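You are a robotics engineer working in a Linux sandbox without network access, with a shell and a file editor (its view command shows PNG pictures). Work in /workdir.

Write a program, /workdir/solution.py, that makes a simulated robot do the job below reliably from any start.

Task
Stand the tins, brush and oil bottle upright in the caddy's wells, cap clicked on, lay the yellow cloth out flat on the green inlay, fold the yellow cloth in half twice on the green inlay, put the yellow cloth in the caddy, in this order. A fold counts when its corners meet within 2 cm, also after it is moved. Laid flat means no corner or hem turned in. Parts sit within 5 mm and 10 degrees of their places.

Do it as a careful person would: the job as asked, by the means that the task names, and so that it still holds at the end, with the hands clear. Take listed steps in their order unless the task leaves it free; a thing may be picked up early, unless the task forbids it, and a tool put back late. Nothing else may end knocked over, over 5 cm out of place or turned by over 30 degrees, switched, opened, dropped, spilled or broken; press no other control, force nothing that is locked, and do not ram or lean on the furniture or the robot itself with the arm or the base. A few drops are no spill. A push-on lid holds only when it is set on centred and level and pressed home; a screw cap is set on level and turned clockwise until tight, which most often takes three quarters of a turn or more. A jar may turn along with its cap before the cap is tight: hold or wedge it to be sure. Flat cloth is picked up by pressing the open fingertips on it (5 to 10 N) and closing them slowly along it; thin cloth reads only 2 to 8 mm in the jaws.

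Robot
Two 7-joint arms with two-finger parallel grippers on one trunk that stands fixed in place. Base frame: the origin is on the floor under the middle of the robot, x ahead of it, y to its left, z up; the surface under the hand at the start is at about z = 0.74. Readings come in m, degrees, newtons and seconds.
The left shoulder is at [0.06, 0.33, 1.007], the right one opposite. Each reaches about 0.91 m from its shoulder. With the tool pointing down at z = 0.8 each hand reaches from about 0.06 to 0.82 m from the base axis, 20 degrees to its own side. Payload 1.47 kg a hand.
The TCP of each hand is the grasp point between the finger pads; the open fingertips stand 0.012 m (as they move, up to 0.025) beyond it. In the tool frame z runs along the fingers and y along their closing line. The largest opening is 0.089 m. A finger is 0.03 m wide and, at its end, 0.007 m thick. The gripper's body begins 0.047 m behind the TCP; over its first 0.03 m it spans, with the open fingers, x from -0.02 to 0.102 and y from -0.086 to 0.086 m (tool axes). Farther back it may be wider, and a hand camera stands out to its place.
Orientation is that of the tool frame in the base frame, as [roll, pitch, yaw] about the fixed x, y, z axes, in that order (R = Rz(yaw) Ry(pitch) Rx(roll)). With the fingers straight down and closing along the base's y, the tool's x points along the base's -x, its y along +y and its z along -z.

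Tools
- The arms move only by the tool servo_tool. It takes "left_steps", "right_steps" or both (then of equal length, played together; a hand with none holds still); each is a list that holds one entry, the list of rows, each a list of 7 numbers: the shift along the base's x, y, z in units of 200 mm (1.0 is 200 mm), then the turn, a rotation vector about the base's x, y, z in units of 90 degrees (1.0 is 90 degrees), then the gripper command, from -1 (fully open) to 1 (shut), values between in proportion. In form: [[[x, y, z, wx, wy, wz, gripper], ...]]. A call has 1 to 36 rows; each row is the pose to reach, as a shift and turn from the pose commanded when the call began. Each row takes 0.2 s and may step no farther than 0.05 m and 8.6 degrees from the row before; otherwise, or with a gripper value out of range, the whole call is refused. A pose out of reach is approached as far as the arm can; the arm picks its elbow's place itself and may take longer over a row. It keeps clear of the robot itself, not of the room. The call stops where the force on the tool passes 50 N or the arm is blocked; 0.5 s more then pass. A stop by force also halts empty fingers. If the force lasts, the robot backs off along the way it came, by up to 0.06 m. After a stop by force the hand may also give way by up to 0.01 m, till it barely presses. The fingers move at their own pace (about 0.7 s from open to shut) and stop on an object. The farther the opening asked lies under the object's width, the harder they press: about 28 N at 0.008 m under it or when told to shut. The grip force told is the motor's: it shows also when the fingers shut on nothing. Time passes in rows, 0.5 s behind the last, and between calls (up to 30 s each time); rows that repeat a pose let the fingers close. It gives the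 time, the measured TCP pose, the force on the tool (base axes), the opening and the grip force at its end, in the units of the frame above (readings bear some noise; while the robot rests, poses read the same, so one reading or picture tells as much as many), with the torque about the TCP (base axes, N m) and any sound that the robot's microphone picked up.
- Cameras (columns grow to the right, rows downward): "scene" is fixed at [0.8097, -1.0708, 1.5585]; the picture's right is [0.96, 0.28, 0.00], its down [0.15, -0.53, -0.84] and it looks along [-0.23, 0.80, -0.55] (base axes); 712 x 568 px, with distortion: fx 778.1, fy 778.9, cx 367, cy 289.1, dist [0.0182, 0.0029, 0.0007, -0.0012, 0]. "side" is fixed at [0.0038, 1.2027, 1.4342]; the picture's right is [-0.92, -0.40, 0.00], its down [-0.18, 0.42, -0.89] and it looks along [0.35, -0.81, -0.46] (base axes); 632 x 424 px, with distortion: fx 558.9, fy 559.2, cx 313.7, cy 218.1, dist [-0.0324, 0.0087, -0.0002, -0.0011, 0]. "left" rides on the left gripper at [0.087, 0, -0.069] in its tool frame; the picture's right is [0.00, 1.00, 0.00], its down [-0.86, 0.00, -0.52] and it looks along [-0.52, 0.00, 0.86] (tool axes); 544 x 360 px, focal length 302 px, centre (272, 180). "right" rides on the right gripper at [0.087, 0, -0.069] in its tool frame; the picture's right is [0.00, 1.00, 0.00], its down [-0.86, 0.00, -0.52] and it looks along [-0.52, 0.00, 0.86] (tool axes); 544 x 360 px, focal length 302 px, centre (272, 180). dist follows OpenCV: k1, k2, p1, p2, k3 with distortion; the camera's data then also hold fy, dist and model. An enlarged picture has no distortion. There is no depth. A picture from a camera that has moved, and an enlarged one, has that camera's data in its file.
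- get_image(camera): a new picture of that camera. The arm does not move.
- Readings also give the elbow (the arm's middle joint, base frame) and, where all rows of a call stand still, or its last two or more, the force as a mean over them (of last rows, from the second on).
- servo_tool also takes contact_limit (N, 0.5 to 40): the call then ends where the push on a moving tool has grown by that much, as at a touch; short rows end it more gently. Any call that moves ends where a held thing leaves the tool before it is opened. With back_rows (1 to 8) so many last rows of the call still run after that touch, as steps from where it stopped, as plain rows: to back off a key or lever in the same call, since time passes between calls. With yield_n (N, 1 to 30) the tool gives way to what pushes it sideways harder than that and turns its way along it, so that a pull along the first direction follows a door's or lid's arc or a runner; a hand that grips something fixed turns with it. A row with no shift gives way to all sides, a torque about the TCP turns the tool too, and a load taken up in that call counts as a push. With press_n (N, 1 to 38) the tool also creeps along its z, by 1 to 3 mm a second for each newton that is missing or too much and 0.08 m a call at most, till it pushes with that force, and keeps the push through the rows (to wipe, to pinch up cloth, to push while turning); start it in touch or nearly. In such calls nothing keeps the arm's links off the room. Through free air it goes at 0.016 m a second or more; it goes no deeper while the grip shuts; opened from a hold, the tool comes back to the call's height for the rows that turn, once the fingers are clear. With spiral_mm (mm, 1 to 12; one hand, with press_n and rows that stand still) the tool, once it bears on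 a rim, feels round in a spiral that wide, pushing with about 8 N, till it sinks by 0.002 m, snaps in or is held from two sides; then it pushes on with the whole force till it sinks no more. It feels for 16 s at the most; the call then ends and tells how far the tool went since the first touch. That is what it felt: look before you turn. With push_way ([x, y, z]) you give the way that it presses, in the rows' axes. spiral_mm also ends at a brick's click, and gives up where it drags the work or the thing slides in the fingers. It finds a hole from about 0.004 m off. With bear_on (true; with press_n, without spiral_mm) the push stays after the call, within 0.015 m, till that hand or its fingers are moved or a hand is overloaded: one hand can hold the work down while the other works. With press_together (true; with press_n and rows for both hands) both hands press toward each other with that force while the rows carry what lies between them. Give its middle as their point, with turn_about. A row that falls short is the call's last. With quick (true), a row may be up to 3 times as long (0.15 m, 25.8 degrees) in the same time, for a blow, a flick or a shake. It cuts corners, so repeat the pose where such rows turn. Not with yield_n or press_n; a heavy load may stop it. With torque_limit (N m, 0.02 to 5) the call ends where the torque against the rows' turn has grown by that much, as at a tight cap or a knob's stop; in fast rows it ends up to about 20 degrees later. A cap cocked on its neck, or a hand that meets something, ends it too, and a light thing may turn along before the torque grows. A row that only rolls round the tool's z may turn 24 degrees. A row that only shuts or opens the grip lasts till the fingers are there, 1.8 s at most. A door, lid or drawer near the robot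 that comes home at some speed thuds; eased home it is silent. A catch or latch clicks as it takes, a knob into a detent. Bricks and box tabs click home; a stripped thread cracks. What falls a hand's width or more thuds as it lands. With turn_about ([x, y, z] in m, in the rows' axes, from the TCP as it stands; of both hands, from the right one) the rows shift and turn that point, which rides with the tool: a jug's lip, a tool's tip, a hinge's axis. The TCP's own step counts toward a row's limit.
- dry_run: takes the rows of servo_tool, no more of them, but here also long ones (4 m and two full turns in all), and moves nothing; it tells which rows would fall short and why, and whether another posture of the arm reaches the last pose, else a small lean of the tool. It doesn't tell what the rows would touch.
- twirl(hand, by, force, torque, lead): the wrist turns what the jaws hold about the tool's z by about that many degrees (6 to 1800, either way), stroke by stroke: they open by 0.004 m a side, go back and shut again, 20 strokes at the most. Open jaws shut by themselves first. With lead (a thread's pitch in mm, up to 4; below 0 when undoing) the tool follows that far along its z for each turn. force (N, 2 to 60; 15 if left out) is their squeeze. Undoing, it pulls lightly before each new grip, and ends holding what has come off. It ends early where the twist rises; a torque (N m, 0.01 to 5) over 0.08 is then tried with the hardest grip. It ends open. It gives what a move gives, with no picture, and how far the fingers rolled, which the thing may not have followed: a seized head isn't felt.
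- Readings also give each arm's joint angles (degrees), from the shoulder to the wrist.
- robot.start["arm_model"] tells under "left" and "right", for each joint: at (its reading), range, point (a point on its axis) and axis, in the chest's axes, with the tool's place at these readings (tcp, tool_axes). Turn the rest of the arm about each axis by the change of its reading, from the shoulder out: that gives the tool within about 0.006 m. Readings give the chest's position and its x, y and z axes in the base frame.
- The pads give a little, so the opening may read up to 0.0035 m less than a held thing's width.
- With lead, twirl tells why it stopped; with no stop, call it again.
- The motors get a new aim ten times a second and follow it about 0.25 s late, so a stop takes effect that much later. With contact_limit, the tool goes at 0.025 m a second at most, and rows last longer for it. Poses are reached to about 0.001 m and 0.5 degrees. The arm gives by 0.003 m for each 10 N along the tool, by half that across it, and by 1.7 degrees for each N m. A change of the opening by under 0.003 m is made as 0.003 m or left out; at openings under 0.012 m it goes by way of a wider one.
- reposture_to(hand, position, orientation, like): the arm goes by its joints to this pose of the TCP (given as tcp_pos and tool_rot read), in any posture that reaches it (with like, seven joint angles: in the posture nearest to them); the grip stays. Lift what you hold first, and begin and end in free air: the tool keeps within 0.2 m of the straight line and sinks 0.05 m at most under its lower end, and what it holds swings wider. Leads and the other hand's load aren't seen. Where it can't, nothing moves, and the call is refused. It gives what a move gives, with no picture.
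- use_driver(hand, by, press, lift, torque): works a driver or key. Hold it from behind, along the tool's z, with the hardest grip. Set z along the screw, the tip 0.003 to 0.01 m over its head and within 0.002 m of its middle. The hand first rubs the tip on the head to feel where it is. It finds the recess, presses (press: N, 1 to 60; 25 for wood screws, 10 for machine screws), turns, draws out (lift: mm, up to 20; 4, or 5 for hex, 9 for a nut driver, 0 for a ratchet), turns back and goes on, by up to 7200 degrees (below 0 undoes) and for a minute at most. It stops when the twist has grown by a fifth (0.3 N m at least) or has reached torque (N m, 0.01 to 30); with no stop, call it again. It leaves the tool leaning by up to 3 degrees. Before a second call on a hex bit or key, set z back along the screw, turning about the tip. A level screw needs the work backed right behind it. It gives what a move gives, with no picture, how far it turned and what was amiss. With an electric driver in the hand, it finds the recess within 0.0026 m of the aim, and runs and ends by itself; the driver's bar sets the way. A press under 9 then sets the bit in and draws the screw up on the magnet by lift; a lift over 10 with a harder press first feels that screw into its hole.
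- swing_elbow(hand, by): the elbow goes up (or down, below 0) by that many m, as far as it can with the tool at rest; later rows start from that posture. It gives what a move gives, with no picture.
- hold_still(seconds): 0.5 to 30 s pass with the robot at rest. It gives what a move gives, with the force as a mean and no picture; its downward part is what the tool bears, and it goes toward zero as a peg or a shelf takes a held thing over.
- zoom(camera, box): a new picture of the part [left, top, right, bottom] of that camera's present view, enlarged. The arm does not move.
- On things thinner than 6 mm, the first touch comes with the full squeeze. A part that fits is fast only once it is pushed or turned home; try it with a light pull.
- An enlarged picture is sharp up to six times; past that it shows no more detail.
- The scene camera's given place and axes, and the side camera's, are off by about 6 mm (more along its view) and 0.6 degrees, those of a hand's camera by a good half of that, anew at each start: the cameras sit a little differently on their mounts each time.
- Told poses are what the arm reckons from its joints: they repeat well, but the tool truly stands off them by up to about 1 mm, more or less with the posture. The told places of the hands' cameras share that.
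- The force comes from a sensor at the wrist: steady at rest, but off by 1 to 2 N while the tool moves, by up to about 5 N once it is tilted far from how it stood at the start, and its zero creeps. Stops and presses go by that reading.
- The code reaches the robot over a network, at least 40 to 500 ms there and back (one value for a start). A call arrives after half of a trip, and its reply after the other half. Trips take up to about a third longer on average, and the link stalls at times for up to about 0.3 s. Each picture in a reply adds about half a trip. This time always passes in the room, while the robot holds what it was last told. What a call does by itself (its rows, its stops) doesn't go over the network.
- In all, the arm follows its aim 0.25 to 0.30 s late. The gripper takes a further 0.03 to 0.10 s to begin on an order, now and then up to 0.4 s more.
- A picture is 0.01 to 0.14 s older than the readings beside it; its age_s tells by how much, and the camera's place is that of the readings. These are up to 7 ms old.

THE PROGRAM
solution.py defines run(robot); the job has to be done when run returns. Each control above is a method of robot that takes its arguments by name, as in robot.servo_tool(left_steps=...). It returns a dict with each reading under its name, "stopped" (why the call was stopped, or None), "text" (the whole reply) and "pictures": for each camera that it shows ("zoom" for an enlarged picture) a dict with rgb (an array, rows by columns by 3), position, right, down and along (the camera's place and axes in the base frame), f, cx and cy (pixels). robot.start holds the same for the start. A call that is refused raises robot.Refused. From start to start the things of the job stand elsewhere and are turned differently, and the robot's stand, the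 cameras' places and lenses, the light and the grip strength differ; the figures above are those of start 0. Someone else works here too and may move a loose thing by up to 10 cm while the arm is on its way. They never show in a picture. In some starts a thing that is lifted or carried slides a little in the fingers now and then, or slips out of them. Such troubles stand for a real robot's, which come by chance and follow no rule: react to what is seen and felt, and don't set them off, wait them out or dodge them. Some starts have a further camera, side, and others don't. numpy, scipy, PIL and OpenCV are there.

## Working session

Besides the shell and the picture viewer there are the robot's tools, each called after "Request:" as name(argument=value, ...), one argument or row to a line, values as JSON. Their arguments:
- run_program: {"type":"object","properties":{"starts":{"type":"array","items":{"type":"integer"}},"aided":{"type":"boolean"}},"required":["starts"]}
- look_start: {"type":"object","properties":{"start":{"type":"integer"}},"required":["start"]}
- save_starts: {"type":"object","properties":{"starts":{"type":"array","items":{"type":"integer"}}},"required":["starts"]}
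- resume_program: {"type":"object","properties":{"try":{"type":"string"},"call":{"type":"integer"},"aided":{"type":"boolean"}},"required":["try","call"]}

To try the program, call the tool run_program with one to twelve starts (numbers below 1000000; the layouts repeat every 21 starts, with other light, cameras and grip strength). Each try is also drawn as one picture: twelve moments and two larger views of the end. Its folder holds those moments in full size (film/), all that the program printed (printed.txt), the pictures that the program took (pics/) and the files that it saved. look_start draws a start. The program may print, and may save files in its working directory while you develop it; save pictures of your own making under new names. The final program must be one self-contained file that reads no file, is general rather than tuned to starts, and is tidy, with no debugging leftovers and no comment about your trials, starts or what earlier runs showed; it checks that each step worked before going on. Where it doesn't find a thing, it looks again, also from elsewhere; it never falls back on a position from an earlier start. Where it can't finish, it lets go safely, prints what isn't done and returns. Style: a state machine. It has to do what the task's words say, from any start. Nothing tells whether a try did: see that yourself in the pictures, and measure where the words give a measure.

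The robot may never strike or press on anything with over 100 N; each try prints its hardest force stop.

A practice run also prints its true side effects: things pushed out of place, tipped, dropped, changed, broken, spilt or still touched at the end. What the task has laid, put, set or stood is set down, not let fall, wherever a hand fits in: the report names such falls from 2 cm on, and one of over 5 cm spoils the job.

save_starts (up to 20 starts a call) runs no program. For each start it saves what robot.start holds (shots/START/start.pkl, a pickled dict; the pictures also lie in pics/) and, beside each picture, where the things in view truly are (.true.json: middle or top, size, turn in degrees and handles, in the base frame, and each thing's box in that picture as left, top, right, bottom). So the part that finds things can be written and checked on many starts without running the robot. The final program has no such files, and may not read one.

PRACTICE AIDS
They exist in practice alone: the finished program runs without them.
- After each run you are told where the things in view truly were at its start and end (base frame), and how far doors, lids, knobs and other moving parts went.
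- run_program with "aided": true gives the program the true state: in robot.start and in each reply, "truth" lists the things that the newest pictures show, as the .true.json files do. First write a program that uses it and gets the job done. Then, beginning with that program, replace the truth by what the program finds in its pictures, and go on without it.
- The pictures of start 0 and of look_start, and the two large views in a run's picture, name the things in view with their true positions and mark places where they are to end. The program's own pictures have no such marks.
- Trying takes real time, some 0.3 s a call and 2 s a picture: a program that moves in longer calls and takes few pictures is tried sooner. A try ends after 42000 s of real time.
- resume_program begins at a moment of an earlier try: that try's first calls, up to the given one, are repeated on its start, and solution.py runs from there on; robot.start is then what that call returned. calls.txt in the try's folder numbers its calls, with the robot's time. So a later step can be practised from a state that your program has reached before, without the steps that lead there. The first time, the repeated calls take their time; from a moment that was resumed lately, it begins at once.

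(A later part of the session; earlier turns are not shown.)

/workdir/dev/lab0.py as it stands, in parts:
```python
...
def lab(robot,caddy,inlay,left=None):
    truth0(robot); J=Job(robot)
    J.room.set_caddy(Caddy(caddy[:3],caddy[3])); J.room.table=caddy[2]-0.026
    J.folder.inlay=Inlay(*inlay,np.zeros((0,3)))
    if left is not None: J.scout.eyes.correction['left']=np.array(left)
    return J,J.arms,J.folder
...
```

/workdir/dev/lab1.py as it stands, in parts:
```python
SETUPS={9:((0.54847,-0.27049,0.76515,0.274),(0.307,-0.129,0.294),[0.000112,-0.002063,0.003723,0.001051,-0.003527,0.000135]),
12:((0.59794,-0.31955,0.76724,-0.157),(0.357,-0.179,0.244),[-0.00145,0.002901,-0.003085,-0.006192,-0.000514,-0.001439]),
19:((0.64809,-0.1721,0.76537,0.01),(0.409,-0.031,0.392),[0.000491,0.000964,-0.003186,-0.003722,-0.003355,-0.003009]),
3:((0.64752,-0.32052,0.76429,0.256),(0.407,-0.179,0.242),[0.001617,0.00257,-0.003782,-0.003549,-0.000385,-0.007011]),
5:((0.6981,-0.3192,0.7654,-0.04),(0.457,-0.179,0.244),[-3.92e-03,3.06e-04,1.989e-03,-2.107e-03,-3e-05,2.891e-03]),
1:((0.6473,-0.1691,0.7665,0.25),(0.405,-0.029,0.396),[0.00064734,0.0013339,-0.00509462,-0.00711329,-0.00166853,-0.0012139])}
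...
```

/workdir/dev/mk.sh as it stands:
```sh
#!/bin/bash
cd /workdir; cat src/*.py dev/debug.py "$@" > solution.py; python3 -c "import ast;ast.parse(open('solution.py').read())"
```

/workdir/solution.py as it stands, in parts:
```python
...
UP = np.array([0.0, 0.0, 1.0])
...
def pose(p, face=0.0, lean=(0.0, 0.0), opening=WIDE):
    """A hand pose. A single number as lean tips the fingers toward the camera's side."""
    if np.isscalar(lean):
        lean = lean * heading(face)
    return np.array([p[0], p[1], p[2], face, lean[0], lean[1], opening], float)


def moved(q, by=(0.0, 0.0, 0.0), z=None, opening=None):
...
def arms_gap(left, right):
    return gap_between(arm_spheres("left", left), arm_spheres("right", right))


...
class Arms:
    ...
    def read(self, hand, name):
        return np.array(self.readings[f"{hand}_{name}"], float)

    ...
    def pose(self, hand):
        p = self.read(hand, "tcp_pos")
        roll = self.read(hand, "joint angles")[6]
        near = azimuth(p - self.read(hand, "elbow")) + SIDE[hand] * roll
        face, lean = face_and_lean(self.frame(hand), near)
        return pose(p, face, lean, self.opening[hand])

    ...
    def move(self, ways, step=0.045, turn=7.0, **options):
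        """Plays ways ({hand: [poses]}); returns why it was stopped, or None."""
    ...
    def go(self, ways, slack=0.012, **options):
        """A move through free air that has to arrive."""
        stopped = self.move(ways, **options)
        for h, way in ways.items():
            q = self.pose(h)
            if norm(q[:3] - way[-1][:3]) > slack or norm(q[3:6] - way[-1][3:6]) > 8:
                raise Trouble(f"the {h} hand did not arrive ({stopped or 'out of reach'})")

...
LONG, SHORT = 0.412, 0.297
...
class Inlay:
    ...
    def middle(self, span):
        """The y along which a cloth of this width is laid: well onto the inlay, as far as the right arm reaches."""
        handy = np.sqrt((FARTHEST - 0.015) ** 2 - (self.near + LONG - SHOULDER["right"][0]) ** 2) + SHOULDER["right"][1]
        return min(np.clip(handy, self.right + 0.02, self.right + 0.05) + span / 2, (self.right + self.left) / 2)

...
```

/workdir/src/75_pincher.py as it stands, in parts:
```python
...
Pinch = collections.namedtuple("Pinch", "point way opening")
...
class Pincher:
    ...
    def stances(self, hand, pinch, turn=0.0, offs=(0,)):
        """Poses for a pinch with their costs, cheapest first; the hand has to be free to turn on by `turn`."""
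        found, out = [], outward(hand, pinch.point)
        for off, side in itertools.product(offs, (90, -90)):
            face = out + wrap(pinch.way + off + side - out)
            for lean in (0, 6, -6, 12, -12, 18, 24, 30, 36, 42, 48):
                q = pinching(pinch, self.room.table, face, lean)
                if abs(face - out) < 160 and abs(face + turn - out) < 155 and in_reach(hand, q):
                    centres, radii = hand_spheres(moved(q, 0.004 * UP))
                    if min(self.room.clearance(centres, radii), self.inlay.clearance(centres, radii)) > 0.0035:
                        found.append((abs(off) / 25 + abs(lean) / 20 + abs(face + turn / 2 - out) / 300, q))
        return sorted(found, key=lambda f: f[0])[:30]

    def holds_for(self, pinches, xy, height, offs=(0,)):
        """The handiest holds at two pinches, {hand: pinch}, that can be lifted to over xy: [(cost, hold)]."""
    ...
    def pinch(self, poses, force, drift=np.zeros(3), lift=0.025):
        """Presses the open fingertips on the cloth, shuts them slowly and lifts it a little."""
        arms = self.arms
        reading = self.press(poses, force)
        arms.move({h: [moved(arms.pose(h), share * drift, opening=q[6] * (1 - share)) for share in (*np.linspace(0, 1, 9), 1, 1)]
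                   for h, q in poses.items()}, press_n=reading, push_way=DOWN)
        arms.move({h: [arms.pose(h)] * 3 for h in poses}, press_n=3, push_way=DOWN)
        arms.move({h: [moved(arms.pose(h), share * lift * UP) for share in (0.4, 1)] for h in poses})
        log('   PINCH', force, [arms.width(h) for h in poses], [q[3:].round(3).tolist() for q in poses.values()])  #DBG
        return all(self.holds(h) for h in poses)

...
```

```bash
cd /workdir && cat src/90_job.py; cat dev/e9.py; cat dev/debug.py
```

```text
# ----------------------------------------------------------------------------
# The job, as a state machine: each state does one step, checks it and names the next state
# ----------------------------------------------------------------------------

class Job:
    SETBACKS, ROUNDS = 9, 45
    MISFIT = {1: 0.016, 2: 0.022}

    def __init__(self, robot):
        self.arms, self.room = Arms(robot), Room()
        self.scout = Scout(self.arms, Eyes(self.arms), self.room)
        self.stower, self.folder = Stower(self.scout), Folder(self.scout)
        self.setbacks = collections.Counter()
        self.part = self.held = self.sheet = None
        self.clicked = self.settled = self.done = False
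        self.folds = self.rounds = self.pulls = 0
        self.areas = []

    def run(self):
        state = self.get_ready
        while state:
            log('=====', state.__name__, self.part and self.part.name, _N[0])  #DBG
            try:
                state = state()
            except Trouble as trouble:
                state = self.recover(trouble)

    def recover(self, trouble):
        """Empties the hands and takes the job up again by looking, unless this step has failed too often."""
        print(f"Setback: {trouble}")
        log('TROUBLE', trouble)  #DBG
        self.setbacks[self.part] += 1
        try:
            if self.stower.holds():
                self.stower.put_back()
            elif self.stower.route:
                self.stower.let_go()
            elif self.folder.inlay:
                self.folder.bring_back()
        except Trouble as more:
            print(f"Setback: {more}")
        if self.setbacks[self.part] > self.SETBACKS:
            return self.finish
        if self.setbacks[None] % 3 == 2:
            self.folds = 0
        if self.room.caddy is None:
            return self.get_ready
        if self.part:
            return self.search_part
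        return self.look_at_cloth if self.folder.inlay else self.find_inlay

    def get_ready(self):
        self.scout.travel({"left": Scout.PARKED["left"], "right": viewing((0.5, -0.27, self.room.table), 0.48, 90)})
        self.scout.measure_caddy()
        return self.next_part

    # The tins, the brush, the bottle and its cap

    def next_part(self):
        self.part = next((shape for shape in PARTS if shape not in self.room.stowed), None)
        if self.part is None:
            return self.find_inlay
        return self.locate_part if self.part in self.room.places else self.search_part

    def search_part(self):
        self.stower.survey(self.part)
        return self.locate_part

    def locate_part(self):
        if not self.stower.locate(self.part):
            raise Trouble(f"the {self.part.name} or a thing near it is not where it was seen")
        (centre, axis), goal = self.room.places[self.part], self.room.goal(self.part)
        return self.check_part if norm(centre - goal[0]) < 0.004 and axis[2] > 0.98 else self.take_part

    def take_part(self):
        self.stower.plan(self.part)
        self.held = self.stower.pick(self.part)
        return self.carry_part

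    def carry_part(self):
        self.stower.carry(self.part)
        self.held = self.stower.regard_held(self.part, self.held)
        return self.put_part

    def put_part(self):
        goal = self.stower.route.goal
        self.stower.put(self.part, self.held, goal)
        return self.locate_part if self.room.caddy.over_tray(goal[0]) else self.check_part

    def check_part(self):
        if not self.stower.is_home(self.part):
            raise Trouble(f"the {self.part.name} does not stand in its place")
        if self.part is CAP and not self.clicked:
            return self.click_cap
        self.room.stowed.append(self.part)
        return self.next_part

    def click_cap(self):
        self.clicked = self.stower.press_cap()
        if not self.clicked:
            raise Trouble("the cap was not heard to click")
        return self.check_part

    # The cloth

    def find_inlay(self):
        self.scout.park("right")
        self.scout.calibrate_left()
        self.folder.find_inlay()
        return self.look_at_cloth

    def look_at_cloth(self):
        """Checks the last step on the cloth, and goes back as far as is needed if it did not work."""
        sheet = self.sheet = self.folder.look()
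        overhang = self.folder.inlay.overhang(sheet.border)
        while self.folds and sheet.misfit(self.folds) > self.MISFIT[self.folds]:
            self.folds -= 1
        if self.folds:
            return self.fold_cloth if self.folds == 1 else self.stow_cloth
        if not self.settled and (sheet.flat or overhang[0] > 0.018):
            return self.settle_cloth
        if sheet.flat and sheet.length() > sheet.width() and overhang.max() < 0.008:
            return self.square_cloth if abs(sheet.skew) > 0.002 and self.pulls < 3 else self.fold_cloth
        return self.spread_cloth if self.rounds < self.ROUNDS else self.finish

    def spread_cloth(self):
        """Lays the cloth out anew: by two corners, or by one where it lies doubled or gets no more open."""
        self.rounds, self.pulls, self.settled = self.rounds + 1, 0, False
        self.areas.append(self.sheet.area / (LONG * SHORT))
        stuck = len(self.areas) > 3 and np.ptp(self.areas[-3:]) < 0.04 and not self.sheet.nearly_open
        if stuck or self.sheet.doubled or len(self.areas) > 10:
            self.areas = []
            self.folder.shake_out(self.sheet)
        else:
            self.folder.spread(self.sheet)
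        return self.look_at_cloth

    def settle_cloth(self):
        self.settled = True
        self.folder.settle(self.sheet)
        return self.look_at_cloth

    def square_cloth(self):
        self.pulls += 1
        self.folder.square(self.sheet)
        return self.look_at_cloth

    def fold_cloth(self):
        self.folds, self.areas = self.folds + 1, []
        (self.folder.fold_first if self.folds == 1 else self.folder.fold_second)(self.sheet)
        return self.look_at_cloth

    def stow_cloth(self):
        self.scout.park("left")
        if not self.scout.caddy_stands(self.folder.view_tray()):
            self.scout.measure_caddy()
            return self.look_at_cloth
        self.folder.stow(self.sheet)
        return self.check_cloth

    def check_cloth(self):
        sheet = self.folder.in_tray()
        self.done = sheet is not None and sheet.misfit(2) < self.MISFIT[2]
        return self.finish if self.done else self.look_at_cloth

    def finish(self):
        """Clears the hands and tells what is left undone."""
        with contextlib.suppress(Trouble):
            self.scout.park(*HANDS)
        undone = [f"the {shape.name} is not in its place" for shape in PARTS if shape not in self.room.stowed]
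        undone += ["the cloth is not folded and in the caddy"] * (not self.done)
        print("Not done: " + "; ".join(undone) + "." if undone else "The job is done.")


def run(robot):
    truth0(robot)  #DBG
    Job(robot).run()
import random
def skip_parts(J):
    A=J.arms; J.get_ready(); J.scout.eyes.look('scene')
    b=TRUTH['dusting brush']; q=pinching(Pinch(np.array(b['centre'][:2]),0,0.035),0.743,b['yaw'],0)
    J.scout.travel({'right':q}); A.move({'right':[moved(q,opening=0)]*3})
    q2=pose([J.room.caddy.top[0]+0.0,J.room.caddy.top[1]-0.165,q[2]+0.001],0,0,0)
    A.go({'right':[moved(q,(0,0,0.13),opening=0),moved(q2,(0,0,0.13)),q2,moved(q2,opening=0.025),moved(q2,(0,0,0.15),opening=0.025)]})
class Lab(Job):
    LIMIT=4500
    def get_ready(self):
        if self.room.caddy is None and not hasattr(self,'x'):
            self.x=1; skip_parts(Job0(self))
        return self.find_inlay
    def look_at_cloth(self):
        if _time.time()-_T0>self.LIMIT: print('time up'); return None
        return Job.look_at_cloth(self)
    def finish(self): self.scout.park(*HANDS)
class Job0:
    def __init__(self,J): self.arms,self.scout,self.room=J.arms,J.scout,J.room; self.get_ready=lambda:Job.get_ready(J)
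def run(robot):
    truth0(robot); J=Lab(robot); J.run(); print('done',J.done,'rounds',J.rounds,int(_time.time()-_T0))

# ---- development only
import time as _time, pickle as _pickle
_LOG=open('log.txt','w')
def log(*a):
    print(*a,file=_LOG); _LOG.flush()
_call0=Arms.call
_N=[0]; _T0=_time.time(); TRUTH={}
def _call(self,name,**k):
    t=_time.time()
    try: r=_call0(self,name,**k)
    except Trouble as e:
        log('REFUSED',e); raise
    _N[0]+=1
    s=f'#{_N[0]} {name} t={r.get("time_s")} real{_time.time()-t:.0f}'
    if name=='servo_tool':
        s+=' '+str({a:b for a,b in k.items() if 'steps' not in a} or '')
        for h in HANDS:
            if h+'_steps' in k:
                s+=f' n{len(k[h+"_steps"][0])} {h[0].upper()}{np.round(self.pose(h)[:3],4).tolist()}{np.round(self.pose(h)[3:6]).astype(int).tolist()} F{r[h+"_wrist_force"]} w{r[h+"_width"]} g{r[h+"_finger_force"]}'
        extra=[l for l in r['text'].split('\n') if not l.startswith(('time_s','left_','right_','chest','left joints','right joints'))]
        if extra: s+=' | '+' '.join(extra)[:200]
    elif name=='dry_run': s+=' '+r['text'][:400]
    else: s+=' '+str(k)
    if r.get('truth'):
        for x in r['truth']:
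            TRUTH[x['name']+('T' if 'top' in x else '')]=x
    log(s)
    return r
Arms.call=_call
for _x in []: pass
def truth0(robot):
    for x in robot.start.get('truth',[]): TRUTH[x['name']+('T' if 'top' in x else '')]=x
def logcloth(tag=''):
    if 'yellow cloth' not in TRUTH: return None
    t=TRUTH['yellow cloth']; c=np.array(t['own_corners'])
    log('   CLOTH',tag,t['own_corners'],t['lies_open'],t['top_z'],'sides',np.round(np.linalg.norm(c-np.roll(c,-1,0),axis=1),3))
    return c

NAMES={POLISH:'polish tin',WAX:'wax tin',BOTTLE:'oil bottle',CAP:'black bottle cap',BRUSH:'dusting brush'}
def logtruth(shape,place):
    t=TRUTH.get(NAMES[shape])
    if t: log('      vs truth',np.round((place[0]-t['centre'])*1000,1),'truth',t['centre'],t['yaw'],t['tilt'])
_K=[0]
def keep(tag,*things):
    _pickle.dump((things,TRUTH.get('yellow cloth')),open(f'k{_K[0]:02d}_{tag}.pkl','wb')); log('   kept',_K[0],tag); _K[0]+=1
def bare(v):
    return {k:x for k,x in v.__dict__.items() if k not in ('tones','colours','clear')}
def logsheet(F,S,views,tag='look'):
    keep(tag,[bare(v) for v in views],(F.inlay.near,F.inlay.right-0.33*(tag=='tray')))
    if S is None: return
    o=np.array([F.inlay.near,F.inlay.right]); t=TRUTH.get('yellow cloth'); s=''
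    if t:
        c=np.array(t['own_corners']); d=np.linalg.norm(c[:,None]-c[None],axis=2)
        s=f" | open {t['lies_open']} c {((c-[*o,0.741])*1000).round().astype(int).tolist()} pairs {[round(1000*d[i,j]) for i,j in ((0,3),(1,2),(0,1),(2,3),(0,2),(1,3))]}"
    log(f"   SHEET k{_K[0]-1} area {S.area/LONG/SHORT:.3f} L {[round(1000*S.length(a)) for a in (0.1,0.9)]} W {[round(1000*S.width(a)) for a in (0.1,0.9)]} short {[round(v*1000) for v in S.shortfalls().values()] if S.nearly_open else ''} over {(F.inlay.overhang(S.border)*1000).round().astype(int).tolist()}"+s)
def logcloth2(F,tag):
    if 'yellow cloth' not in TRUTH: return
    F.arms.call('get_image',camera='scene'); o=np.array([F.inlay.near,F.inlay.right,0.741])
    log('   ',tag,((np.array(TRUTH['yellow cloth']['own_corners'])-o)*1000).round().astype(int).tolist(),'tips',[((tip_of(F.arms.pose(h))-o)*1000).round().astype(int).tolist() for h in HANDS])
```

```bash
cd /workdir && cat dev/lab0.py dev/lab1.py dev/m10.py; cat dev/jobs.txt
```

```text
def variant():
    k=int(open('/workdir/dev/variant.txt').read()); open('/workdir/dev/variant.txt','w').write(str(k+1)); print('variant',k); return k
def lab(robot,caddy,inlay,left=None):
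    truth0(robot); J=Job(robot)
    J.room.set_caddy(Caddy(caddy[:3],caddy[3])); J.room.table=caddy[2]-0.026
    J.folder.inlay=Inlay(*inlay,np.zeros((0,3)))
    if left is not None: J.scout.eyes.correction['left']=np.array(left)
    return J,J.arms,J.folder
def corners(A,tag=''):
    A.call('zoom',camera='scene',box=[150,100,550,500]); c=np.array(TRUTH['yellow cloth']['own_corners'])
    d=np.linalg.norm(c[:,None]-c[None],axis=2)
    print(tag,(c*1000).round().astype(int).tolist(),'max',round(d.max()*1000),'w',[A.width(h) for h in HANDS]); return c
def logtips(self,tag): corners(self.arms,'  '+tag)
SETUPS={9:((0.54847,-0.27049,0.76515,0.274),(0.307,-0.129,0.294),[0.000112,-0.002063,0.003723,0.001051,-0.003527,0.000135]),
12:((0.59794,-0.31955,0.76724,-0.157),(0.357,-0.179,0.244),[-0.00145,0.002901,-0.003085,-0.006192,-0.000514,-0.001439]),
19:((0.64809,-0.1721,0.76537,0.01),(0.409,-0.031,0.392),[0.000491,0.000964,-0.003186,-0.003722,-0.003355,-0.003009]),
3:((0.64752,-0.32052,0.76429,0.256),(0.407,-0.179,0.242),[0.001617,0.00257,-0.003782,-0.003549,-0.000385,-0.007011]),
5:((0.6981,-0.3192,0.7654,-0.04),(0.457,-0.179,0.244),[-3.92e-03,3.06e-04,1.989e-03,-2.107e-03,-3e-05,2.891e-03]),
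1:((0.6473,-0.1691,0.7665,0.25),(0.405,-0.029,0.396),[0.00064734,0.0013339,-0.00509462,-0.00711329,-0.00166853,-0.0012139])}
def job():
    k=int(open('/workdir/dev/variant.txt').read()); open('/workdir/dev/variant.txt','w').write(str(k+1))
    return eval(open('/workdir/dev/jobs.txt').read().strip().split('\n')[k])
P=dict(off=0.003,afar=0.04,w2=0.07,stroke=0.0,lev=0.008,back=15,wide=0.02)
def fold_second(self, sheet):
    near, y = self.inlay.near, self.inlay.right + 0.29
    far_end, near_end = sheet.point(1, 0.5), sheet.point(0, 0.5)
    line = unit(far_end - near_end); off=P['off']*across(line)
    hold = self.take_line(far_end - P['afar'] * line+off, near_end + 0.018 * line+off, P['w2'], 10, np.array([near - 0.01, y]), 0.16)
    for height in (0.16, 0.05):
        self.carry([hold.at((near - 0.09, y), height, back=15)] * 2, step=0.025)
    self.carry([hold.at((near + x, y), height, back=15) for x, height in ((0.01, 0.036), (0.094, 0.025), (0.139, 0.02))], step=0.02)
    logcloth2(self, 'straight')
    centre, bend = np.array([near + 0.075, y - 0.165]), []
    for line in range(90, 0, -10):
        poses = hold.at(centre + 0.165 * heading(line) + 0.07 * heading(line - 90), 0.02, line, back=15)
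        if bend and (norm(poses["left"][4:6]) > 26 or arms_gap(*poses.values()) < 0.012): break
        bend, onward = bend + [poses], heading(line - 90)
    self.carry(bend + [self.lowered(bend[-1], 0.008)], step=0.02)
    logcloth2(self, 'laid')
def release(F):
    A=F.arms; tips={h:tip_of(A.pose(h)) for h in HANDS}; line=unit((tips['left']-tips['right'])[:2]); F.ridge=((tips['left']+tips['right'])[:2]/2-0.0*line,across(line))
    A.move({h:[moved(A.pose(h),opening=P['wide'])]*2 for h in HANDS})
    A.move({h:[moved(A.pose(h),-0.06*axes(A.pose(h))[:,2])] for h in HANDS},step=0.015)
def edge_on(F,tag):
    F.eyes.look('scene'); c=np.array(TRUTH['yellow cloth']['own_corners']).mean(0); F.scout.park('left')
    target=c+(0,-0.07,0)
    q=pose(target+(-0.03,0.02,0.075),150,-28); F.scout.travel({'right':q},0.03); v=F.eyes.look('right')
    z=F.eyes.zoom('right',v,np.array([c+(0,0.025,0.035),c+(0,-0.165,-0.005),c+(0.02,0,0.04),c+(-0.01,-0.16,0.04)]))
    im=np.ascontiguousarray(z.rgb[::-1,::-1,::-1]); cv2.imwrite(tag+'.png',im); log('REL',TRUTH['yellow cloth']['top_z'])
Folder.fold_second=fold_second
def run(robot):
    v=job(); P.update(v); log('JOB',v)
    J,A,F=lab(robot,*SETUPS[v['s']]); A.opening={h:0.0 if A.width(h)<0.015 else A.width(h) for h in HANDS}
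    for step in v['do']:
        if step=='l': sheet=F.look()
        if step=='2': F.fold_second(sheet)
        if step=='o': release(F)
        if step=='e': edge_on(F,'edge')
        if step=='g': regrasp(F,sheet)
        if step=='t': log('tray',F.in_tray() is not None)
dict(s=9,do='l2ole')
```

```bash
cd /workdir && cat dev/lh.py dev/li.py; python dev/lh.py '048*' 2 | head -150
```

```text
"""folds and stows of whole runs"""
exec(open('/workdir/dev/lg.py').read().split('for pat in')[0])
want=sys.argv[2] if len(sys.argv)>2 else '12s'
for d in sorted(glob.glob('/workdir/runs/'+sys.argv[1]),key=lambda d:int(d.split('start')[-1])):
    on=None; last=''; nf=0
    for l in open(d+'/log.txt').read().split('\n'):
        t=l.split()
        if not t: continue
        if t[0]=='=====' and t[1] in('fold_cloth','stow_cloth'):
            on='s' if t[1]=='stow_cloth' else ('1' if 'flat' in last else '2')
            if on not in want: on=None
            else: print('s'+d.split('start')[-1],'#'+t[-1],on,last)
        if t[0]=='SHEET' and ' c ' in l:
            c=np.array(eval(re.search(r' c (.*) pairs',l).group(1)))
            last=' '.join([t[1],''.join(t[4:10]),state(c)])
            if on: print('   ->',last); on=None
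        if on and t[0] in('pinched','hung','straight','laid'):
            c=np.array(eval(l.split(t[0])[1].split('tips')[0])); m=np.array(eval(l.split('tips')[1]))[:,:2].astype(float)
            if t[0]=='pinched':
                u=m[0]-m[1]; u/=np.linalg.norm(u); n=np.array([u[1],-u[0]]); e=c[:,:2]-m[1]
                print('    pinched',w,'n',S(e@n),'u',S(e@u))
            else: print('   ',t[0],state(c).split(' ',1)[1])
        if t[0]=='PINCH': w=l.split('[[')[0].split(' ',5)[-1].replace(' ','').replace('0.00','')
"""aim of fold 2 versus the truth"""
exec(open('/workdir/dev/lg.py').read().split('for pat in')[0])
for d in sorted(glob.glob('/workdir/runs/'+sys.argv[1]),key=lambda d:int(d.split('start')[-1])):
    L=open(d+'/log.txt').read().split('\n'); o=None
    for i,l in enumerate(L):
        t=l.split()
        if not t: continue
        if t[0]=='inlay': o=np.array([float(t[1]),float(t[2])])
        if t[0]=='SHEET' and ' c ' in l: c=np.array(eval(re.search(r' c (.*) pairs',l).group(1))).astype(float)
        if t[0]=='FOLD' and float(t[-1])<0.2:
            line=float(t[2]); mid=np.array([float(x) for x in re.search(r'\[(.*)\]',l).group(1).split()]); span=float(t[-1])
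            r=(mid-o-np.array([np.cos(np.radians(line)),np.sin(np.radians(line))])*span/2)*1000; le=2*(mid-o)*1000-r
            ys=[];js=[]
            for m in L[i:i+60]:
                if m.split()[:1]==['pinched']: tips=eval(m.split('tips')[1]); cp=np.array(eval(m.split('pinched')[1].split('tips')[0])); break
                k=re.search(r'L\[([^\]]*)\].* R\[([^\]]*)\]',m)
                if k: ys.append(f"{float(k.group(1).split(',')[1])*1000-o[1]*1000-le[1]:.0f}/{float(k.group(2).split(',')[1])*1000-o[1]*1000-r[1]:.0f}")
            print(d.split('start')[-1],'line',line,'aim-centre01',round(r[1]-c[:2,1].mean()-np.tan(np.radians(line))*(r[0]-30),1),'23',round(r[1]-c[2:,1].mean()-np.tan(np.radians(line))*(r[0]-30),1),'drift',' '.join(ys),'moved',S(cp[:,1]-c[:,1]))
s0 #214 2 k7 L[207,208]W[298,299] [32,350,0][31,52,0] pairs [-3,-4,1] [-4,5,10]
    pinched [35,45] n [-127,110,107,-117] u [-12,-22,-25,-20]
    straight [[-16,10,-2],[10,-1,2],[10,-7,-2],[-4,-2,2]] MAX 31
    laid [[-6,18,-2],[7,-7,1],[5,-12,-2],[-5,2,2]] MAX 32
   -> k8 L[212,210]W[163,150] [99,225,3] [[-5,18,-3],[6,-8,2],[3,-13,-3],[-4,2,3]] MAX 32
s1 #694 2 k25 L[208,209]W[297,299] [29,49,14][32,337,14] pairs [9,6,-4] [-4,8,-13]
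    pinched [4,56] n [92,-104,-112,105] u [-38,-18,-20,-16]
    straight [[8,-11,-5],[4,6,12],[-6,0,0],[-6,5,-7]] MAX 25
    laid [[0,-14,-6],[6,2,12],[-4,3,0],[-2,8,-7]] MAX 25
s3 #255 2 k9 L[208,208]W[300,300] [23,342,2][27,50,4] pairs [0,-2,-2] [5,-8,-4]
    pinched [32,41] n [-114,90,105,-112] u [-18,-34,-30,-18]
    straight [[-2,-2,0],[11,-2,-2],[-5,0,0],[-4,3,1]] MAX 16
    laid [[-2,1,0],[6,-10,-1],[-3,4,0],[0,6,2]] MAX 17
   -> k10 L[211,212]W[153,146] [113,214,2] [[-2,0,0],[5,-10,-2],[-3,4,0],[1,6,1]] MAX 17
s9 #224 2 k8 L[208,207]W[298,298] [29,48,4][30,345,0] pairs [-3,5,-1] [-4,0,4]
    pinched [36,45] n [104,-110,-110,96] u [-28,-20,-24,-30]
    straight [[-3,2,-2],[-4,3,-2],[-2,-4,6],[10,-2,-2]] MAX 15
    laid [[2,4,-2],[3,5,-2],[-4,2,6],[0,-10,-2]] MAX 16
   -> k9 L[209,212]W[153,150] [149,180,4] [[0,4,-4],[4,4,0],[0,2,8],[-3,-10,-4]] MAX 16
s10 #344 2 k14 L[208,207]W[299,300] [30,348,0][32,52,0] pairs [-4,-4,0] [-7,-1,3]
    pinched [36,0.0127] n [-124,114,115,-116] u [-14,-14,-21,-19]
    straight [[-18,7,0],[8,1,1],[9,-5,0],[0,-4,-2]] MAX 30
    laid [[-3,18,1],[5,-6,1],[1,-10,1],[-4,-2,-2]] MAX 29
   -> k15 L[208,210]W[168,155] [124,205,2] [[-2,19,-2],[4,-5,1],[-2,-10,0],[0,-5,0]] MAX 29
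s10 #577 2 k24 L[208,209]W[300,299] [31,352,1][26,56,0] pairs [-5,-6,-1] [0,-6,5]
    pinched [48,41] n [-126,110,113,-113] u [-13,-21,-25,-22]
    straight [[-18,11,0],[11,-3,2],[9,-7,0],[-1,-2,-2]] MAX 32
    laid [[4,22,-1],[1,-12,3],[-3,-12,-1],[-3,2,-2]] MAX 35
   -> k25 L[209,214]W[164,149] [128,192,3] [[3,22,-2],[2,-11,6],[-4,-10,-1],[-1,0,-2]] MAX 34
s11 #214 2 k7 L[208,206]W[298,296] [32,350,0][26,54,0] pairs [-3,-1,6] [-3,-2,4]
    pinched [44,44] n [-120,111,113,-115] u [-12,-22,-25,-19]
    straight [[-13,12,-4],[8,-2,2],[7,-6,-4],[-2,-4,6]] MAX 26
    laid [[3,16,-4],[2,-7,2],[0,-10,-4],[-4,0,6]] MAX 26
   -> k8 L[209,213]W[161,149] [128,214,5] [[3,16,-5],[1,-7,3],[-2,-9,-5],[-2,0,6]] MAX 25
s12 #159 2 k6 L[208,210]W[299,301] [30,347,0][31,50,0] pairs [-3,-3,1] [-2,2,0]
    pinched [46,59] n [-110,112,111,-107] u [-23,-17,-20,-26]
    straight [[-2,1,1],[-1,4,-1],[4,0,-3],[0,-4,2]] MAX 9
    laid [[-1,2,2],[2,3,0],[2,-3,-2],[-4,-1,2]] MAX 7
   -> k7 L[210,214]W[152,152] [119,201,3] [[-1,3,2],[2,3,0],[1,-3,-3],[-3,-2,2]] MAX 8
s15 #236 2 k8 L[209,208]W[299,300] [24,311,0][29,20,2] pairs [3,5,0] [0,-3,-2]
    pinched [53,48] n [-110,110,112,-113] u [-24,-21,-22,-21]
    straight [[0,-2,1],[7,-2,0],[-3,2,-1],[-3,2,0]] MAX 11
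    laid [[-2,-2,0],[7,-5,0],[-2,4,-1],[-3,3,0]] MAX 13
   -> k9 L[151,151]W[212,210] [75,211,2] [[-2,-2,0],[7,-5,0],[-1,4,0],[-3,3,0]] MAX 13
s17 #286 2 k11 L[208,208]W[301,299] [30,352,0][30,54,0] pairs [-5,-6,0] [-4,-3,1]
    pinched [58,4] n [-125,108,111,-115] u [-17,-24,-29,-24]
    straight [[-16,7,-2],[10,-3,2],[10,-5,-1],[-2,0,2]] MAX 29
    laid [[4,18,-2],[-1,-10,1],[-3,-12,-1],[-1,4,2]] MAX 31
   -> k12 L[205,214]W[164,153] [138,180,3] [[4,18,-3],[0,-9,1],[-4,-11,-1],[0,3,2]] MAX 30
s17 #505 2 k20 L[209,209]W[300,299] [29,53,12][38,341,18] pairs [2,1,-8] [-7,11,-15]
    pinched [61,79] n [100,-113,-131,116] u [-30,-5,-7,-19]
    straight [[18,-18,-7],[1,8,13],[-24,14,2],[5,-5,-7]] MAX 54
    laid [[-13,-20,-7],[7,2,12],[9,26,1],[-4,-8,-7]] MAX 52
   -> k21 L[213,218]W[171,140] [156,185,8] [[-16,-18,-8],[12,-2,14],[11,27,0],[-6,-6,-6]] MAX 53
s17 #663 2 k27 L[209,209]W[298,298] [30,49,10][28,338,12] pairs [4,4,-3] [1,8,-10]
    pinched [65,43] n [108,-106,-113,109] u [-29,-20,-20,-22]
    straight [[6,-6,-6],[-1,4,11],[-5,2,1],[-1,2,-6]] MAX 21
    laid [[-2,-9,-6],[3,3,12],[-1,5,1],[1,2,-6]] MAX 22
   -> k28 L[207,215]W[154,137] [127,184,7] [[-3,-8,-7],[4,0,12],[-2,8,2],[0,2,-7]] MAX 22
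s19 #251 2 k10 L[210,206]W[298,298] [29,52,0][31,348,5] pairs [5,17,11] [-5,-2,-1]
    pinched [32,76] n [115,-105,-95,99] u [-22,-19,-33,-16]
    straight [[-3,0,-3],[-4,4,6],[1,-5,1],[5,0,-4]] MAX 14
    laid [[-1,3,-2],[1,7,7],[-4,-4,-1],[3,-5,-3]] MAX 16
   -> k11 L[211,210]W[146,152] [125,192,6] [[-4,7,-2],[5,4,10],[1,-9,-4],[-1,-2,-6]] MAX 20
```

```bash
cd /workdir && ls runs | tail -5; cut -c1-260 runs/049_start9/log.txt | tail -42; cat src/55_scout.py
```

```text
048_start2
048_start3
048_start5
048_start9
049_start9
JOB {'s': 9, 'do': 'l2ole'}
#1 servo_tool t=284.4 real1  n1 L[0.4381, 0.0507, 1.1173][0, 31, 0] F[-0.5, 0.2, 0.0] w0.0888 g0.1 n1 R[0.3604, -0.3802, 1.0803][0, 0, 0] F[0.1, 0.3, -0.4] w0.0888 g0.0
   UNWIND left [-103.7   21.6  154.7  120.2  -37.    63.    63.3]
#2 reposture_to t=288.0 real3 {'hand': 'left', 'position': [0.4381, 0.0507, 1.1173], 'orientation': [179.7, -31.1, -0.1], 'like': [0.0, -15.0, 0.0, 120.2, 0.0, 63.0, 63.3]}
   UNWOUND left [ 23.  -20.7  18.6 121.7 -16.3  55.2  48.3]
#3 servo_tool t=289.0 real1  n1 L[0.4385, 0.051, 1.1151][0, 31, 0] F[-0.2, 0.1, 0.1] w0.0888 g0.1
#4 get_image t=None real0 {'camera': 'left'}
#5 zoom t=None real1 {'camera': 'left', 'box': [145, 131, 379, 286]}
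   kept 0 look
   SHEET k0 area 0.513 L [209, 208] W [298, 300] short  over [-21, -45, -73] | open 0.5 c [[23, 343, 1], [28, 48, 1], [29, 44, 0], [26, 341, 0]] pairs [4, 4, 295, 297, 299, 293]
#6 dry_run t=None real1 every row is in reach
#7 servo_tool t=294.4 real4  n15 L[0.4991, 0.072, 0.7864][2, 0, 0] F[-0.6, -0.1, 0.1] w0.0711 g0.0 n15 R[0.342, 0.0679, 0.7919][2, 36, 1] F[-0.3, 1.1, 0.4] w0.0699 g0.2
   FOLD line 1.5 [0.4257 0.0699] 0.1466
#8 servo_tool t=295.5 real1  n2 L[0.4986, 0.072, 0.7708][1, 0, 0] F[-0.2, 0.1, 0.3] w0.0711 g0.0 n2 R[0.3418, 0.0676, 0.7748][2, 36, 1] F[-0.1, 1.0, 0.1] w0.0699 g0.1
#9 servo_tool t=297.1 real4  n1 L[0.4989, 0.0721, 0.7623][2, 0, 0] F[-0.3, 0.1, 0.0] w0.0681 g0.0 n1 R[0.3415, 0.0679, 0.7683][2, 36, 1] F[-0.2, 1.0, 0.2] w0.0699 g0.0
#10 servo_tool t=298.6 real6 {'press_n': 10.2, 'push_way': [0, 0, -1]} n4 L[0.5004, 0.0713, 0.7605][2, 0, 0] F[-2.2, 1.4, 10.5] w0.0696 g3.5 n4 R[0.3421, 0.0683, 0.7654][2, 36, 1] F[-0.8, 0.1, 9.8] w0.0708 g3.1
   press left 10.2 -0.23 [ 0.1 -0.1]
   press right 9.7 0.69 [36.09  0.69]
#11 servo_tool t=300.2 real8 {'press_n': 10.2, 'push_way': [0, 0, -1]} n4 L[0.5004, 0.0713, 0.7605][2, 0, 0] F[-2.3, 1.5, 10.6] w0.0696 g3.8 n4 R[0.3421, 0.0684, 0.7654][1, 36, 0] F[-0.6, -0.2, 10.8] w0.0708 g2.6
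   press left 10.3 -0.22 [ 0.1 -0.1]
   press right 10.7 0.57 [36.2   0.48]
#12 servo_tool t=301.7 real7 {'press_n': 10.2, 'push_way': [0, 0, -1]} n4 L[0.5004, 0.0708, 0.7604][2, 0, 0] F[-1.9, 0.5, 10.1] w0.0693 g3.4 n4 R[0.3422, 0.069, 0.7656][1, 36, 0] F[-0.8, 0.5, 9.9] w0.0708 g2.8
   press left 9.8 -0.08 [0.19 0.21]
   press right 9.8 0.15 [36.11  0.06]
#13 servo_tool t=303.3 real5 {'press_n': 10.2, 'push_way': [0, 0, -1]} n4 L[0.5005, 0.0708, 0.7604][2, 0, 0] F[-1.8, 0.5, 10.1] w0.0693 g3.4 n4 R[0.3423, 0.0691, 0.7656][1, 36, 0] F[-1.2, 0.3, 10.2] w0.0711 g3.0
   press left 9.8 -0.06 [0.19 0.21]
   press right 10.1 0.15 [36.11  0.06]
#14 servo_tool t=312.8 real59 {'press_n': 10.2, 'push_way': [0, 0, -1]} n11 L[0.5014, 0.0709, 0.7669][2, 0, 0] F[-0.6, 1.2, 9.6] w0.0036 g12.2 n11 R[0.343, 0.0689, 0.7708][1, 36, 0] F[0.3, 0.1, 9.9] w0.0084 g2.8
#15 servo_tool t=314.7 real14 {'press_n': 3, 'push_way': [0, 0, -1]} n3 L[0.4995, 0.0716, 0.7673][2, 0, 0] F[-0.7, -0.3, 3.4] w0.0036 g11.8 n3 R[0.3424, 0.0678, 0.7717][1, 36, 0] F[0.6, 1.0, 3.0] w0.0045 g22.3
#16 servo_tool t=315.6 real7  n2 L[0.4993, 0.0715, 0.7677][2, 0, 0] F[-1.3, 0.7, 1.4] w0.0036 g11.7 n2 R[0.3425, 0.0678, 0.7723][1, 36, 0] F[0.3, 0.6, 2.2] w0.0039 g21.5 | stops so far: 1 stopped in row 1 (right hand): the arm was blocked (arm near the robot's
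   PINCH 10 [0.0036, 0.0039] [[1.546, 0.0, 0.0, 0.07], [1.546, 35.987, 0.971, 0.07]]
#17 get_image t=None real3 {'camera': 'scene'}
    pinched [[23, 309, 2], [27, 81, 2], [27, 76, 0], [27, 309, 1]] tips [[192, 201, 2], [50, 197, 12]]
#18 servo_tool t=316.8 real8  n29 L[0.4993, 0.071, 0.768][2, 0, 0] F[-0.8, 0.0, 0.9] w0.0036 g11.5 n29 R[0.3425, 0.0678, 0.7727][1, 36, 0] F[0.7, 0.6, 1.6] w0.0039 g21.1 | stops so far: 2 stopped in row 1 (right hand): the arm was blocked (arm near the robot's


# ----------------------------------------------------------------------------
# Looking about with the hands' cameras
# ----------------------------------------------------------------------------

class Scout:
    PARKED = {"left": pose((0.36, 0.38, 1.08)), "right": pose((0.36, -0.38, 1.08))}
    LOOKOUTS = (((0.55, -0.27), 90), ((0.47, -0.2), 0), ((0.42, -0.33), -90),
                ((0.5, 0.0), 60), ((0.72, -0.3), 0), ((0.7, 0.0), 20))
    MOUNTING = (0.003, 0.003, 0.006, 0.006, 0.006, 0.006)

    def __init__(self, arms, eyes, room):
        self.arms, self.eyes, self.room = arms, eyes, room

    def way_to(self, goals, height=0.11, via=None):
        """The stations that take one or both hands to poses, over the top of everything on the table."""
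        def raised(q):
            return moved(q, UP * max(0, self.room.table + height - lowest(q)))

        starts = {h: self.arms.pose(h) for h in goals}
        stations = [{h: raised(poses[h]) for h in goals} for poses in (starts, via, goals) if poses]
        way = stations[:1] * 2 if any(stations[0][h][2] > starts[h][2] + 0.005 for h in goals) else []
        for a, b in zip(stations, stations[1:]):
            count = max(int(max(norm(b[h][:3] - a[h][:3]) / 0.13, norm(b[h][3:6] - a[h][3:6]) / 40)) + 1 for h in goals)
            way += [{h: drawn_in(h, raised(a[h] + (b[h] - a[h]) * k / count)) for h in goals} for k in range(1, count)]
            way += [b]
        if any(stations[-1][h][2] > goals[h][2] for h in goals):
            way += [stations[-1], goals]
        return way

    def travel(self, goals, height=0.11):
        self.arms.go(by_hand(self.way_to(goals, height)))
        for hand, q in goals.items():
            if q[6] == WIDE and lowest(q) > self.room.table + 0.25:
                self.arms.unwind(hand)

    def park(self, *hands):
        self.travel({h: self.PARKED[h] for h in hands})

    def view_of(self, hand, target, distance, slants=(0, -15, -30), faces=range(-135, 136, 15)):
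        """Goes to the handiest pose that looks at the target and takes a picture; None if there is none."""
        now, options = self.arms.pose(hand), []
        for (rank, slant), face in itertools.product(enumerate(slants), faces):
            q = viewing(target, distance, wrap(face), slant)
            q[2] += max(0, self.room.table + 0.105 - lowest(q))
            options.append((strain(hand, q) + rank + abs(q[3] - now[3]) / 400 + abs(q[3]) / 300, q))
        for _, q in sorted((o for o in options if o[0] < np.inf), key=lambda o: o[0])[:3]:
            try:
                self.travel({hand: q})
            except Trouble:
                continue
            return self.eyes.look(hand)
        return None

    def lookout(self, k):
        xy, face = self.LOOKOUTS[k]
        return self.view_of("right", at(xy, self.room.table), 0.48, (0,), (face, face / 2))

    def find_caddy(self):
        """Looks until the caddy shows; returns it with the picture."""
        for k in range(len(self.LOOKOUTS)):
            view = self.lookout(k)
            caddy = view and Caddy.find(view, self.room.table, self.room.stowed)
            if caddy:
                return caddy, view
        raise Trouble("the caddy was not found")

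    def measure_caddy(self):
        """Measures the caddy's place from several sides; the first time, also the table's height
        and the right camera's mounting error."""
        room = self.room
        caddy, first = self.find_caddy()
        views = [self.view_of("right", caddy.point(0, -0.07), 0.27, slants, faces)
                 for slants, faces in (((31, 15), (130, 110)), ((0,), (0,)), ((31, 15), (-130, -110)))]
        views = [first] + [view for view in views if view]
        known = "right" in self.eyes.correction
        spread = None if known else (0.014, 0.014, 0.008, 0.05) + self.MOUNTING
        caddy, share, correction = caddy.fit(views, 0.014, room.stowed, spread)
        log('   caddy', caddy.top, caddy.yaw, share, correction)  #DBG
        if share < 0.5 or len(views) < 3:
            raise Trouble("the views of the caddy do not agree")
        room.set_caddy(caddy)
        if not known:
            room.table = caddy.top[2] - caddy.HEIGHT
            self.adjust("right", correction, first)

    def calibrate_left(self):
        """Learns the left camera's mounting error from views of the caddy."""
        caddy = self.room.caddy
        faces = outward("left", caddy.top) + np.array([0, -15, 15])
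        views = [self.view_of("left", caddy.point(0, 0.03), distance, (-20, -30, -40, -50), faces)
                 for distance in (0.45, 0.3)]
        views = [view for view in views if view]
        if views:
            _, share, correction = caddy.fit(views, 0.014, self.room.stowed, (0.0002,) * 4 + self.MOUNTING)
            log('   left', len(views), share, correction)  #DBG
            if share > 0.3:
                return self.adjust("left", correction, views[0])
        raise Trouble("the left camera does not find the caddy where the right one did")

    def adjust(self, hand, correction, view):
        """Keeps a camera's mounting error, and the colour that it gives the table beside the caddy."""
        caddy = self.room.caddy
        beside = np.array([caddy.point(x, y, -caddy.HEIGHT) for x in (-0.2, -0.17, -0.145, 0.145, 0.17, 0.2)
                           for y in np.linspace(-0.12, 0.12, 13)])
        self.eyes.grey[hand] = np.median(view.sample(view.rgb, beside[view.sees(beside)]), axis=0)
        self.eyes.correction[hand] = correction

    def caddy_stands(self, view, least=0.45, slack=0.003):
        """Whether the picture shows the caddy where it was measured."""
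        caddy, share, _ = self.room.caddy.fit([view], 0.004, self.room.stowed)
        log('   caddy check', np.round((caddy.top - self.room.caddy.top) * 1000, 1), round(caddy.yaw - self.room.caddy.yaw, 2), round(share, 2))  #DBG
        return share > least and norm(caddy.top - self.room.caddy.top) < slack
```

```bash
cd /workdir && python dev/lh.py '048*' s | head -60; grep -h -A12 "===== stow_cloth" runs/048_start15/log.txt | cut -c1-200 | head -5; grep -h "PINCH 10 \[[0-9.]*\] " runs/048_start*/log.txt
```

```text
s3 #281 s k10 L[211,212]W[153,146] [113,214,2] [[-2,0,0],[5,-10,-2],[-3,4,0],[1,6,1]] MAX 17
    laid [[-2,0,0],[6,-10,-2],[-3,4,0],[0,6,1]] MAX 18
    laid [[-3,-12,0],[-2,-2,-2],[1,16,2],[3,-2,0]] MAX 28
   -> k11 L[208,207]W[161,152] [138,-42,8] [[-3,-12,0],[-2,-2,-2],[1,16,2],[3,-2,0]] MAX 28
s9 #252 s k9 L[209,212]W[153,150] [149,180,4] [[0,4,-4],[4,4,0],[0,2,8],[-3,-10,-4]] MAX 16
    laid [[0,6,-3],[4,6,0],[-2,-6,6],[-2,-7,-3]] MAX 15
    laid [[4,13,-3],[9,12,3],[-12,-24,3],[-1,-1,-3]] MAX 42
   -> k10 L[204,215]W[163,150] [148,-34,8] [[5,12,-4],[9,11,2],[-13,-21,4],[0,-2,-4]] MAX 39
s11 #239 s k8 L[209,213]W[161,149] [128,214,5] [[3,16,-5],[1,-7,3],[-2,-9,-5],[-2,0,6]] MAX 25
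    laid [[2,16,-4],[2,-6,2],[-2,-9,-4],[-2,0,6]] MAX 25
    laid [[7,14,-4],[-2,-4,4],[-6,-5,-5],[0,-4,5]] MAX 23
   -> k9 L[205,212]W[158,144] [132,-48,10] [[8,14,-4],[-2,-4,4],[-6,-4,-5],[0,-5,5]] MAX 22
s12 #183 s k7 L[210,214]W[152,152] [119,201,3] [[-1,3,2],[2,3,0],[1,-3,-3],[-3,-2,2]] MAX 8
    laid [[-1,2,2],[2,3,0],[2,-3,-3],[-2,-2,2]] MAX 8
    laid [[0,2,2],[3,3,0],[-1,-1,-3],[-2,-4,2]] MAX 9
   -> k8 L[205,212]W[149,147] [137,-58,9] [[0,2,2],[3,3,0],[-1,-1,-3],[-2,-4,2]] MAX 9
s15 #262 s k9 L[151,151]W[212,210] [75,211,2] [[-2,-2,0],[7,-5,0],[-1,4,0],[-3,3,0]] MAX 13
    laid [[-1,-2,1],[7,-5,-1],[-2,4,-1],[-3,3,1]] MAX 13
    laid [[-13,-22,-2],[2,2,0],[6,10,0],[6,10,2]] MAX 38
   -> k10 L[206,221]W[158,145] [144,-28,7] [[-13,-22,-2],[2,2,0],[6,10,1],[6,10,2]] MAX 37
s19 #276 s k11 L[211,210]W[146,152] [125,192,6] [[-4,7,-2],[5,4,10],[1,-9,-4],[-1,-2,-6]] MAX 20
    laid [[-5,6,-2],[5,4,10],[0,-8,-4],[0,-2,-6]] MAX 20
    laid [[2,14,2],[8,-4,11],[-10,-17,-6],[0,7,-6]] MAX 34
   -> k12 L[209,206]W[162,152] [149,-45,11] [[2,14,2],[8,-3,11],[-9,-17,-6],[0,7,-6]] MAX 34
===== stow_cloth None 262
#263 servo_tool t=539.8 real2  n9 L[0.3596, 0.3801, 1.0802][0, 0, 0] F[0.3, -0.7, -1.4] w0.0888 g0.1
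#264 servo_tool t=542.4 real2  n9 R[0.6588, -0.1875, 0.9989][0, 31, 0] F[0.1, -0.6, -0.1] w0.0888 g0.0
#265 get_image t=None real1 {'camera': 'right'}
   caddy check [0.2 0.2 0. ] -0.28 0.98
   PINCH 10 [0.0032] [[21.117, 5.597, 2.162, 0.045]]
   PINCH 10 [0.0038] [[28.223, 0.0, 0.0, 0.045]]
   PINCH 10 [0.0096] [[59.267, 15.331, 25.787, 0.045]]
   PINCH 10 [0.0079] [[28.037, 10.592, 5.641, 0.045]]
   PINCH 10 [0.0099] [[33.126, 0.0, 0.0, 0.045]]
   PINCH 10 [0.0024] [[4.307, 0.0, 0.0, 0.045]]
```

```bash
cd /workdir && python - <<'E'
import re
p='src/75_pincher.py'; s=open(p).read()
s=s.replace("for lean in (0, 6, -6, 12, -12, 18, 24, 30, 36, 42, 48):","for lean in range(-24, 49, 6):")
s=s.replace("found.append((abs(off) / 25 + abs(lean) / 20 + abs(face + turn / 2 - out) / 300, q))","found.append((abs(off) / 25 + abs(lean) / 30 + (lean / 40) ** 2 + abs(face + turn / 2 - out) / 300, q))")
s=s.replace("""        arms.move({h: [moved(arms.pose(h), share * lift * UP) for share in (0.4, 1)] for h in poses})
""","""        arms.go({h: [moved(arms.pose(h), share * lift * UP) for share in (0.4, 1)] for h in poses})
""")
open(p,'w').write(s)
E
cat > dev/ma.py <<'E'
"""offline: which holds for fold 2"""
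import sys; sys.argv=['x']
exec(open('/workdir/solution.py').read().replace("open('log.txt','w')","open('/dev/null','w')"))
class R:
    start={'left_finger_force':0,'right_finger_force':0,'left_width':0.08,'right_width':0.08}
for s in (9,12,19,3,5,1):
    J,A,F=lab(R(),*SETUPS[s]); near,right=F.inlay.near,F.inlay.right; y=F.inlay.middle(SHORT)
    for afar in (0.04,0.03,0.02):
        left,rt=np.array([near+0.235-afar,y]),np.array([near+0.028+0.018,y])
        pinches={'left':Pinch(left,90,0.07),'right':Pinch(rt,90,0.07)}
        print(s,afar,[(round(c,2),[(round(q[3]),round(q[4])) for q in h.poses.values()],round(arms_gap(*h.poses.values()),3)) for c,h in F.holds_for(pinches,np.array([near-0.01,right+0.29]),0.16)])
E
dev/mk.sh dev/lab0.py dev/lab1.py dev/m10.py; python dev/ma.py
```

```text
9 0.04 [(1.88, [(0, -18), (0, 6)], 0.017)]
9 0.03 [(1.81, [(0, -18), (0, 6)], 0.025), (2.66, [(-180, 6), (0, 30)], 0.019)]
9 0.02 [(1.65, [(0, -12), (0, 12)], 0.02), (2.39, [(-180, 0), (0, 30)], 0.02)]
12 0.04 [(1.75, [(0, -18), (0, 6)], 0.017)]
12 0.03 [(1.62, [(0, -18), (0, 0)], 0.015), (2.63, [(-180, 6), (0, 30)], 0.019)]
12 0.02 [(1.47, [(0, -12), (0, 6)], 0.018), (2.36, [(-180, 0), (0, 30)], 0.02)]
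19 0.04 [(2.58, [(0, 0), (0, 36)], 0.023)]
19 0.03 [(2.61, [(0, -6), (0, 30)], 0.026)]
19 0.02 [(2.47, [(0, 0), (0, 36)], 0.043)]
3 0.04 [(2.04, [(0, -18), (0, 12)], 0.019)]
3 0.03 [(1.96, [(0, -12), (0, 18)], 0.02), (2.65, [(-180, 6), (0, 30)], 0.019)]
3 0.02 [(1.66, [(0, -12), (0, 12)], 0.02), (2.38, [(-180, 0), (0, 30)], 0.02)]
5 0.04 [(2.53, [(0, -6), (0, 30)], 0.016), (2.91, [(-180, 0), (0, 36)], 0.018)]
5 0.03 [(2.24, [(0, 0), (0, 30)], 0.019), (2.67, [(-180, 6), (0, 30)], 0.019)]
5 0.02 [(1.88, [(0, 0), (0, 24)], 0.017), (2.4, [(-180, 0), (0, 30)], 0.02)]
1 0.04 [(2.58, [(0, 0), (0, 36)], 0.023)]
1 0.03 [(2.6, [(0, -6), (0, 30)], 0.026)]
1 0.02 [(2.46, [(0, 0), (0, 36)], 0.043)]
```

```bash
cd /workdir && cat > dev/jobs.txt <<'E'
dict(s=9,do='l2ole')
E
echo 0 > dev/variant.txt; dev/mk.sh dev/lab0.py dev/lab1.py dev/m10.py; grep -n "near the robot" -r runs/04[0-8]*/log.txt | cut -c1-60 | head
```

```text
(no output)
```

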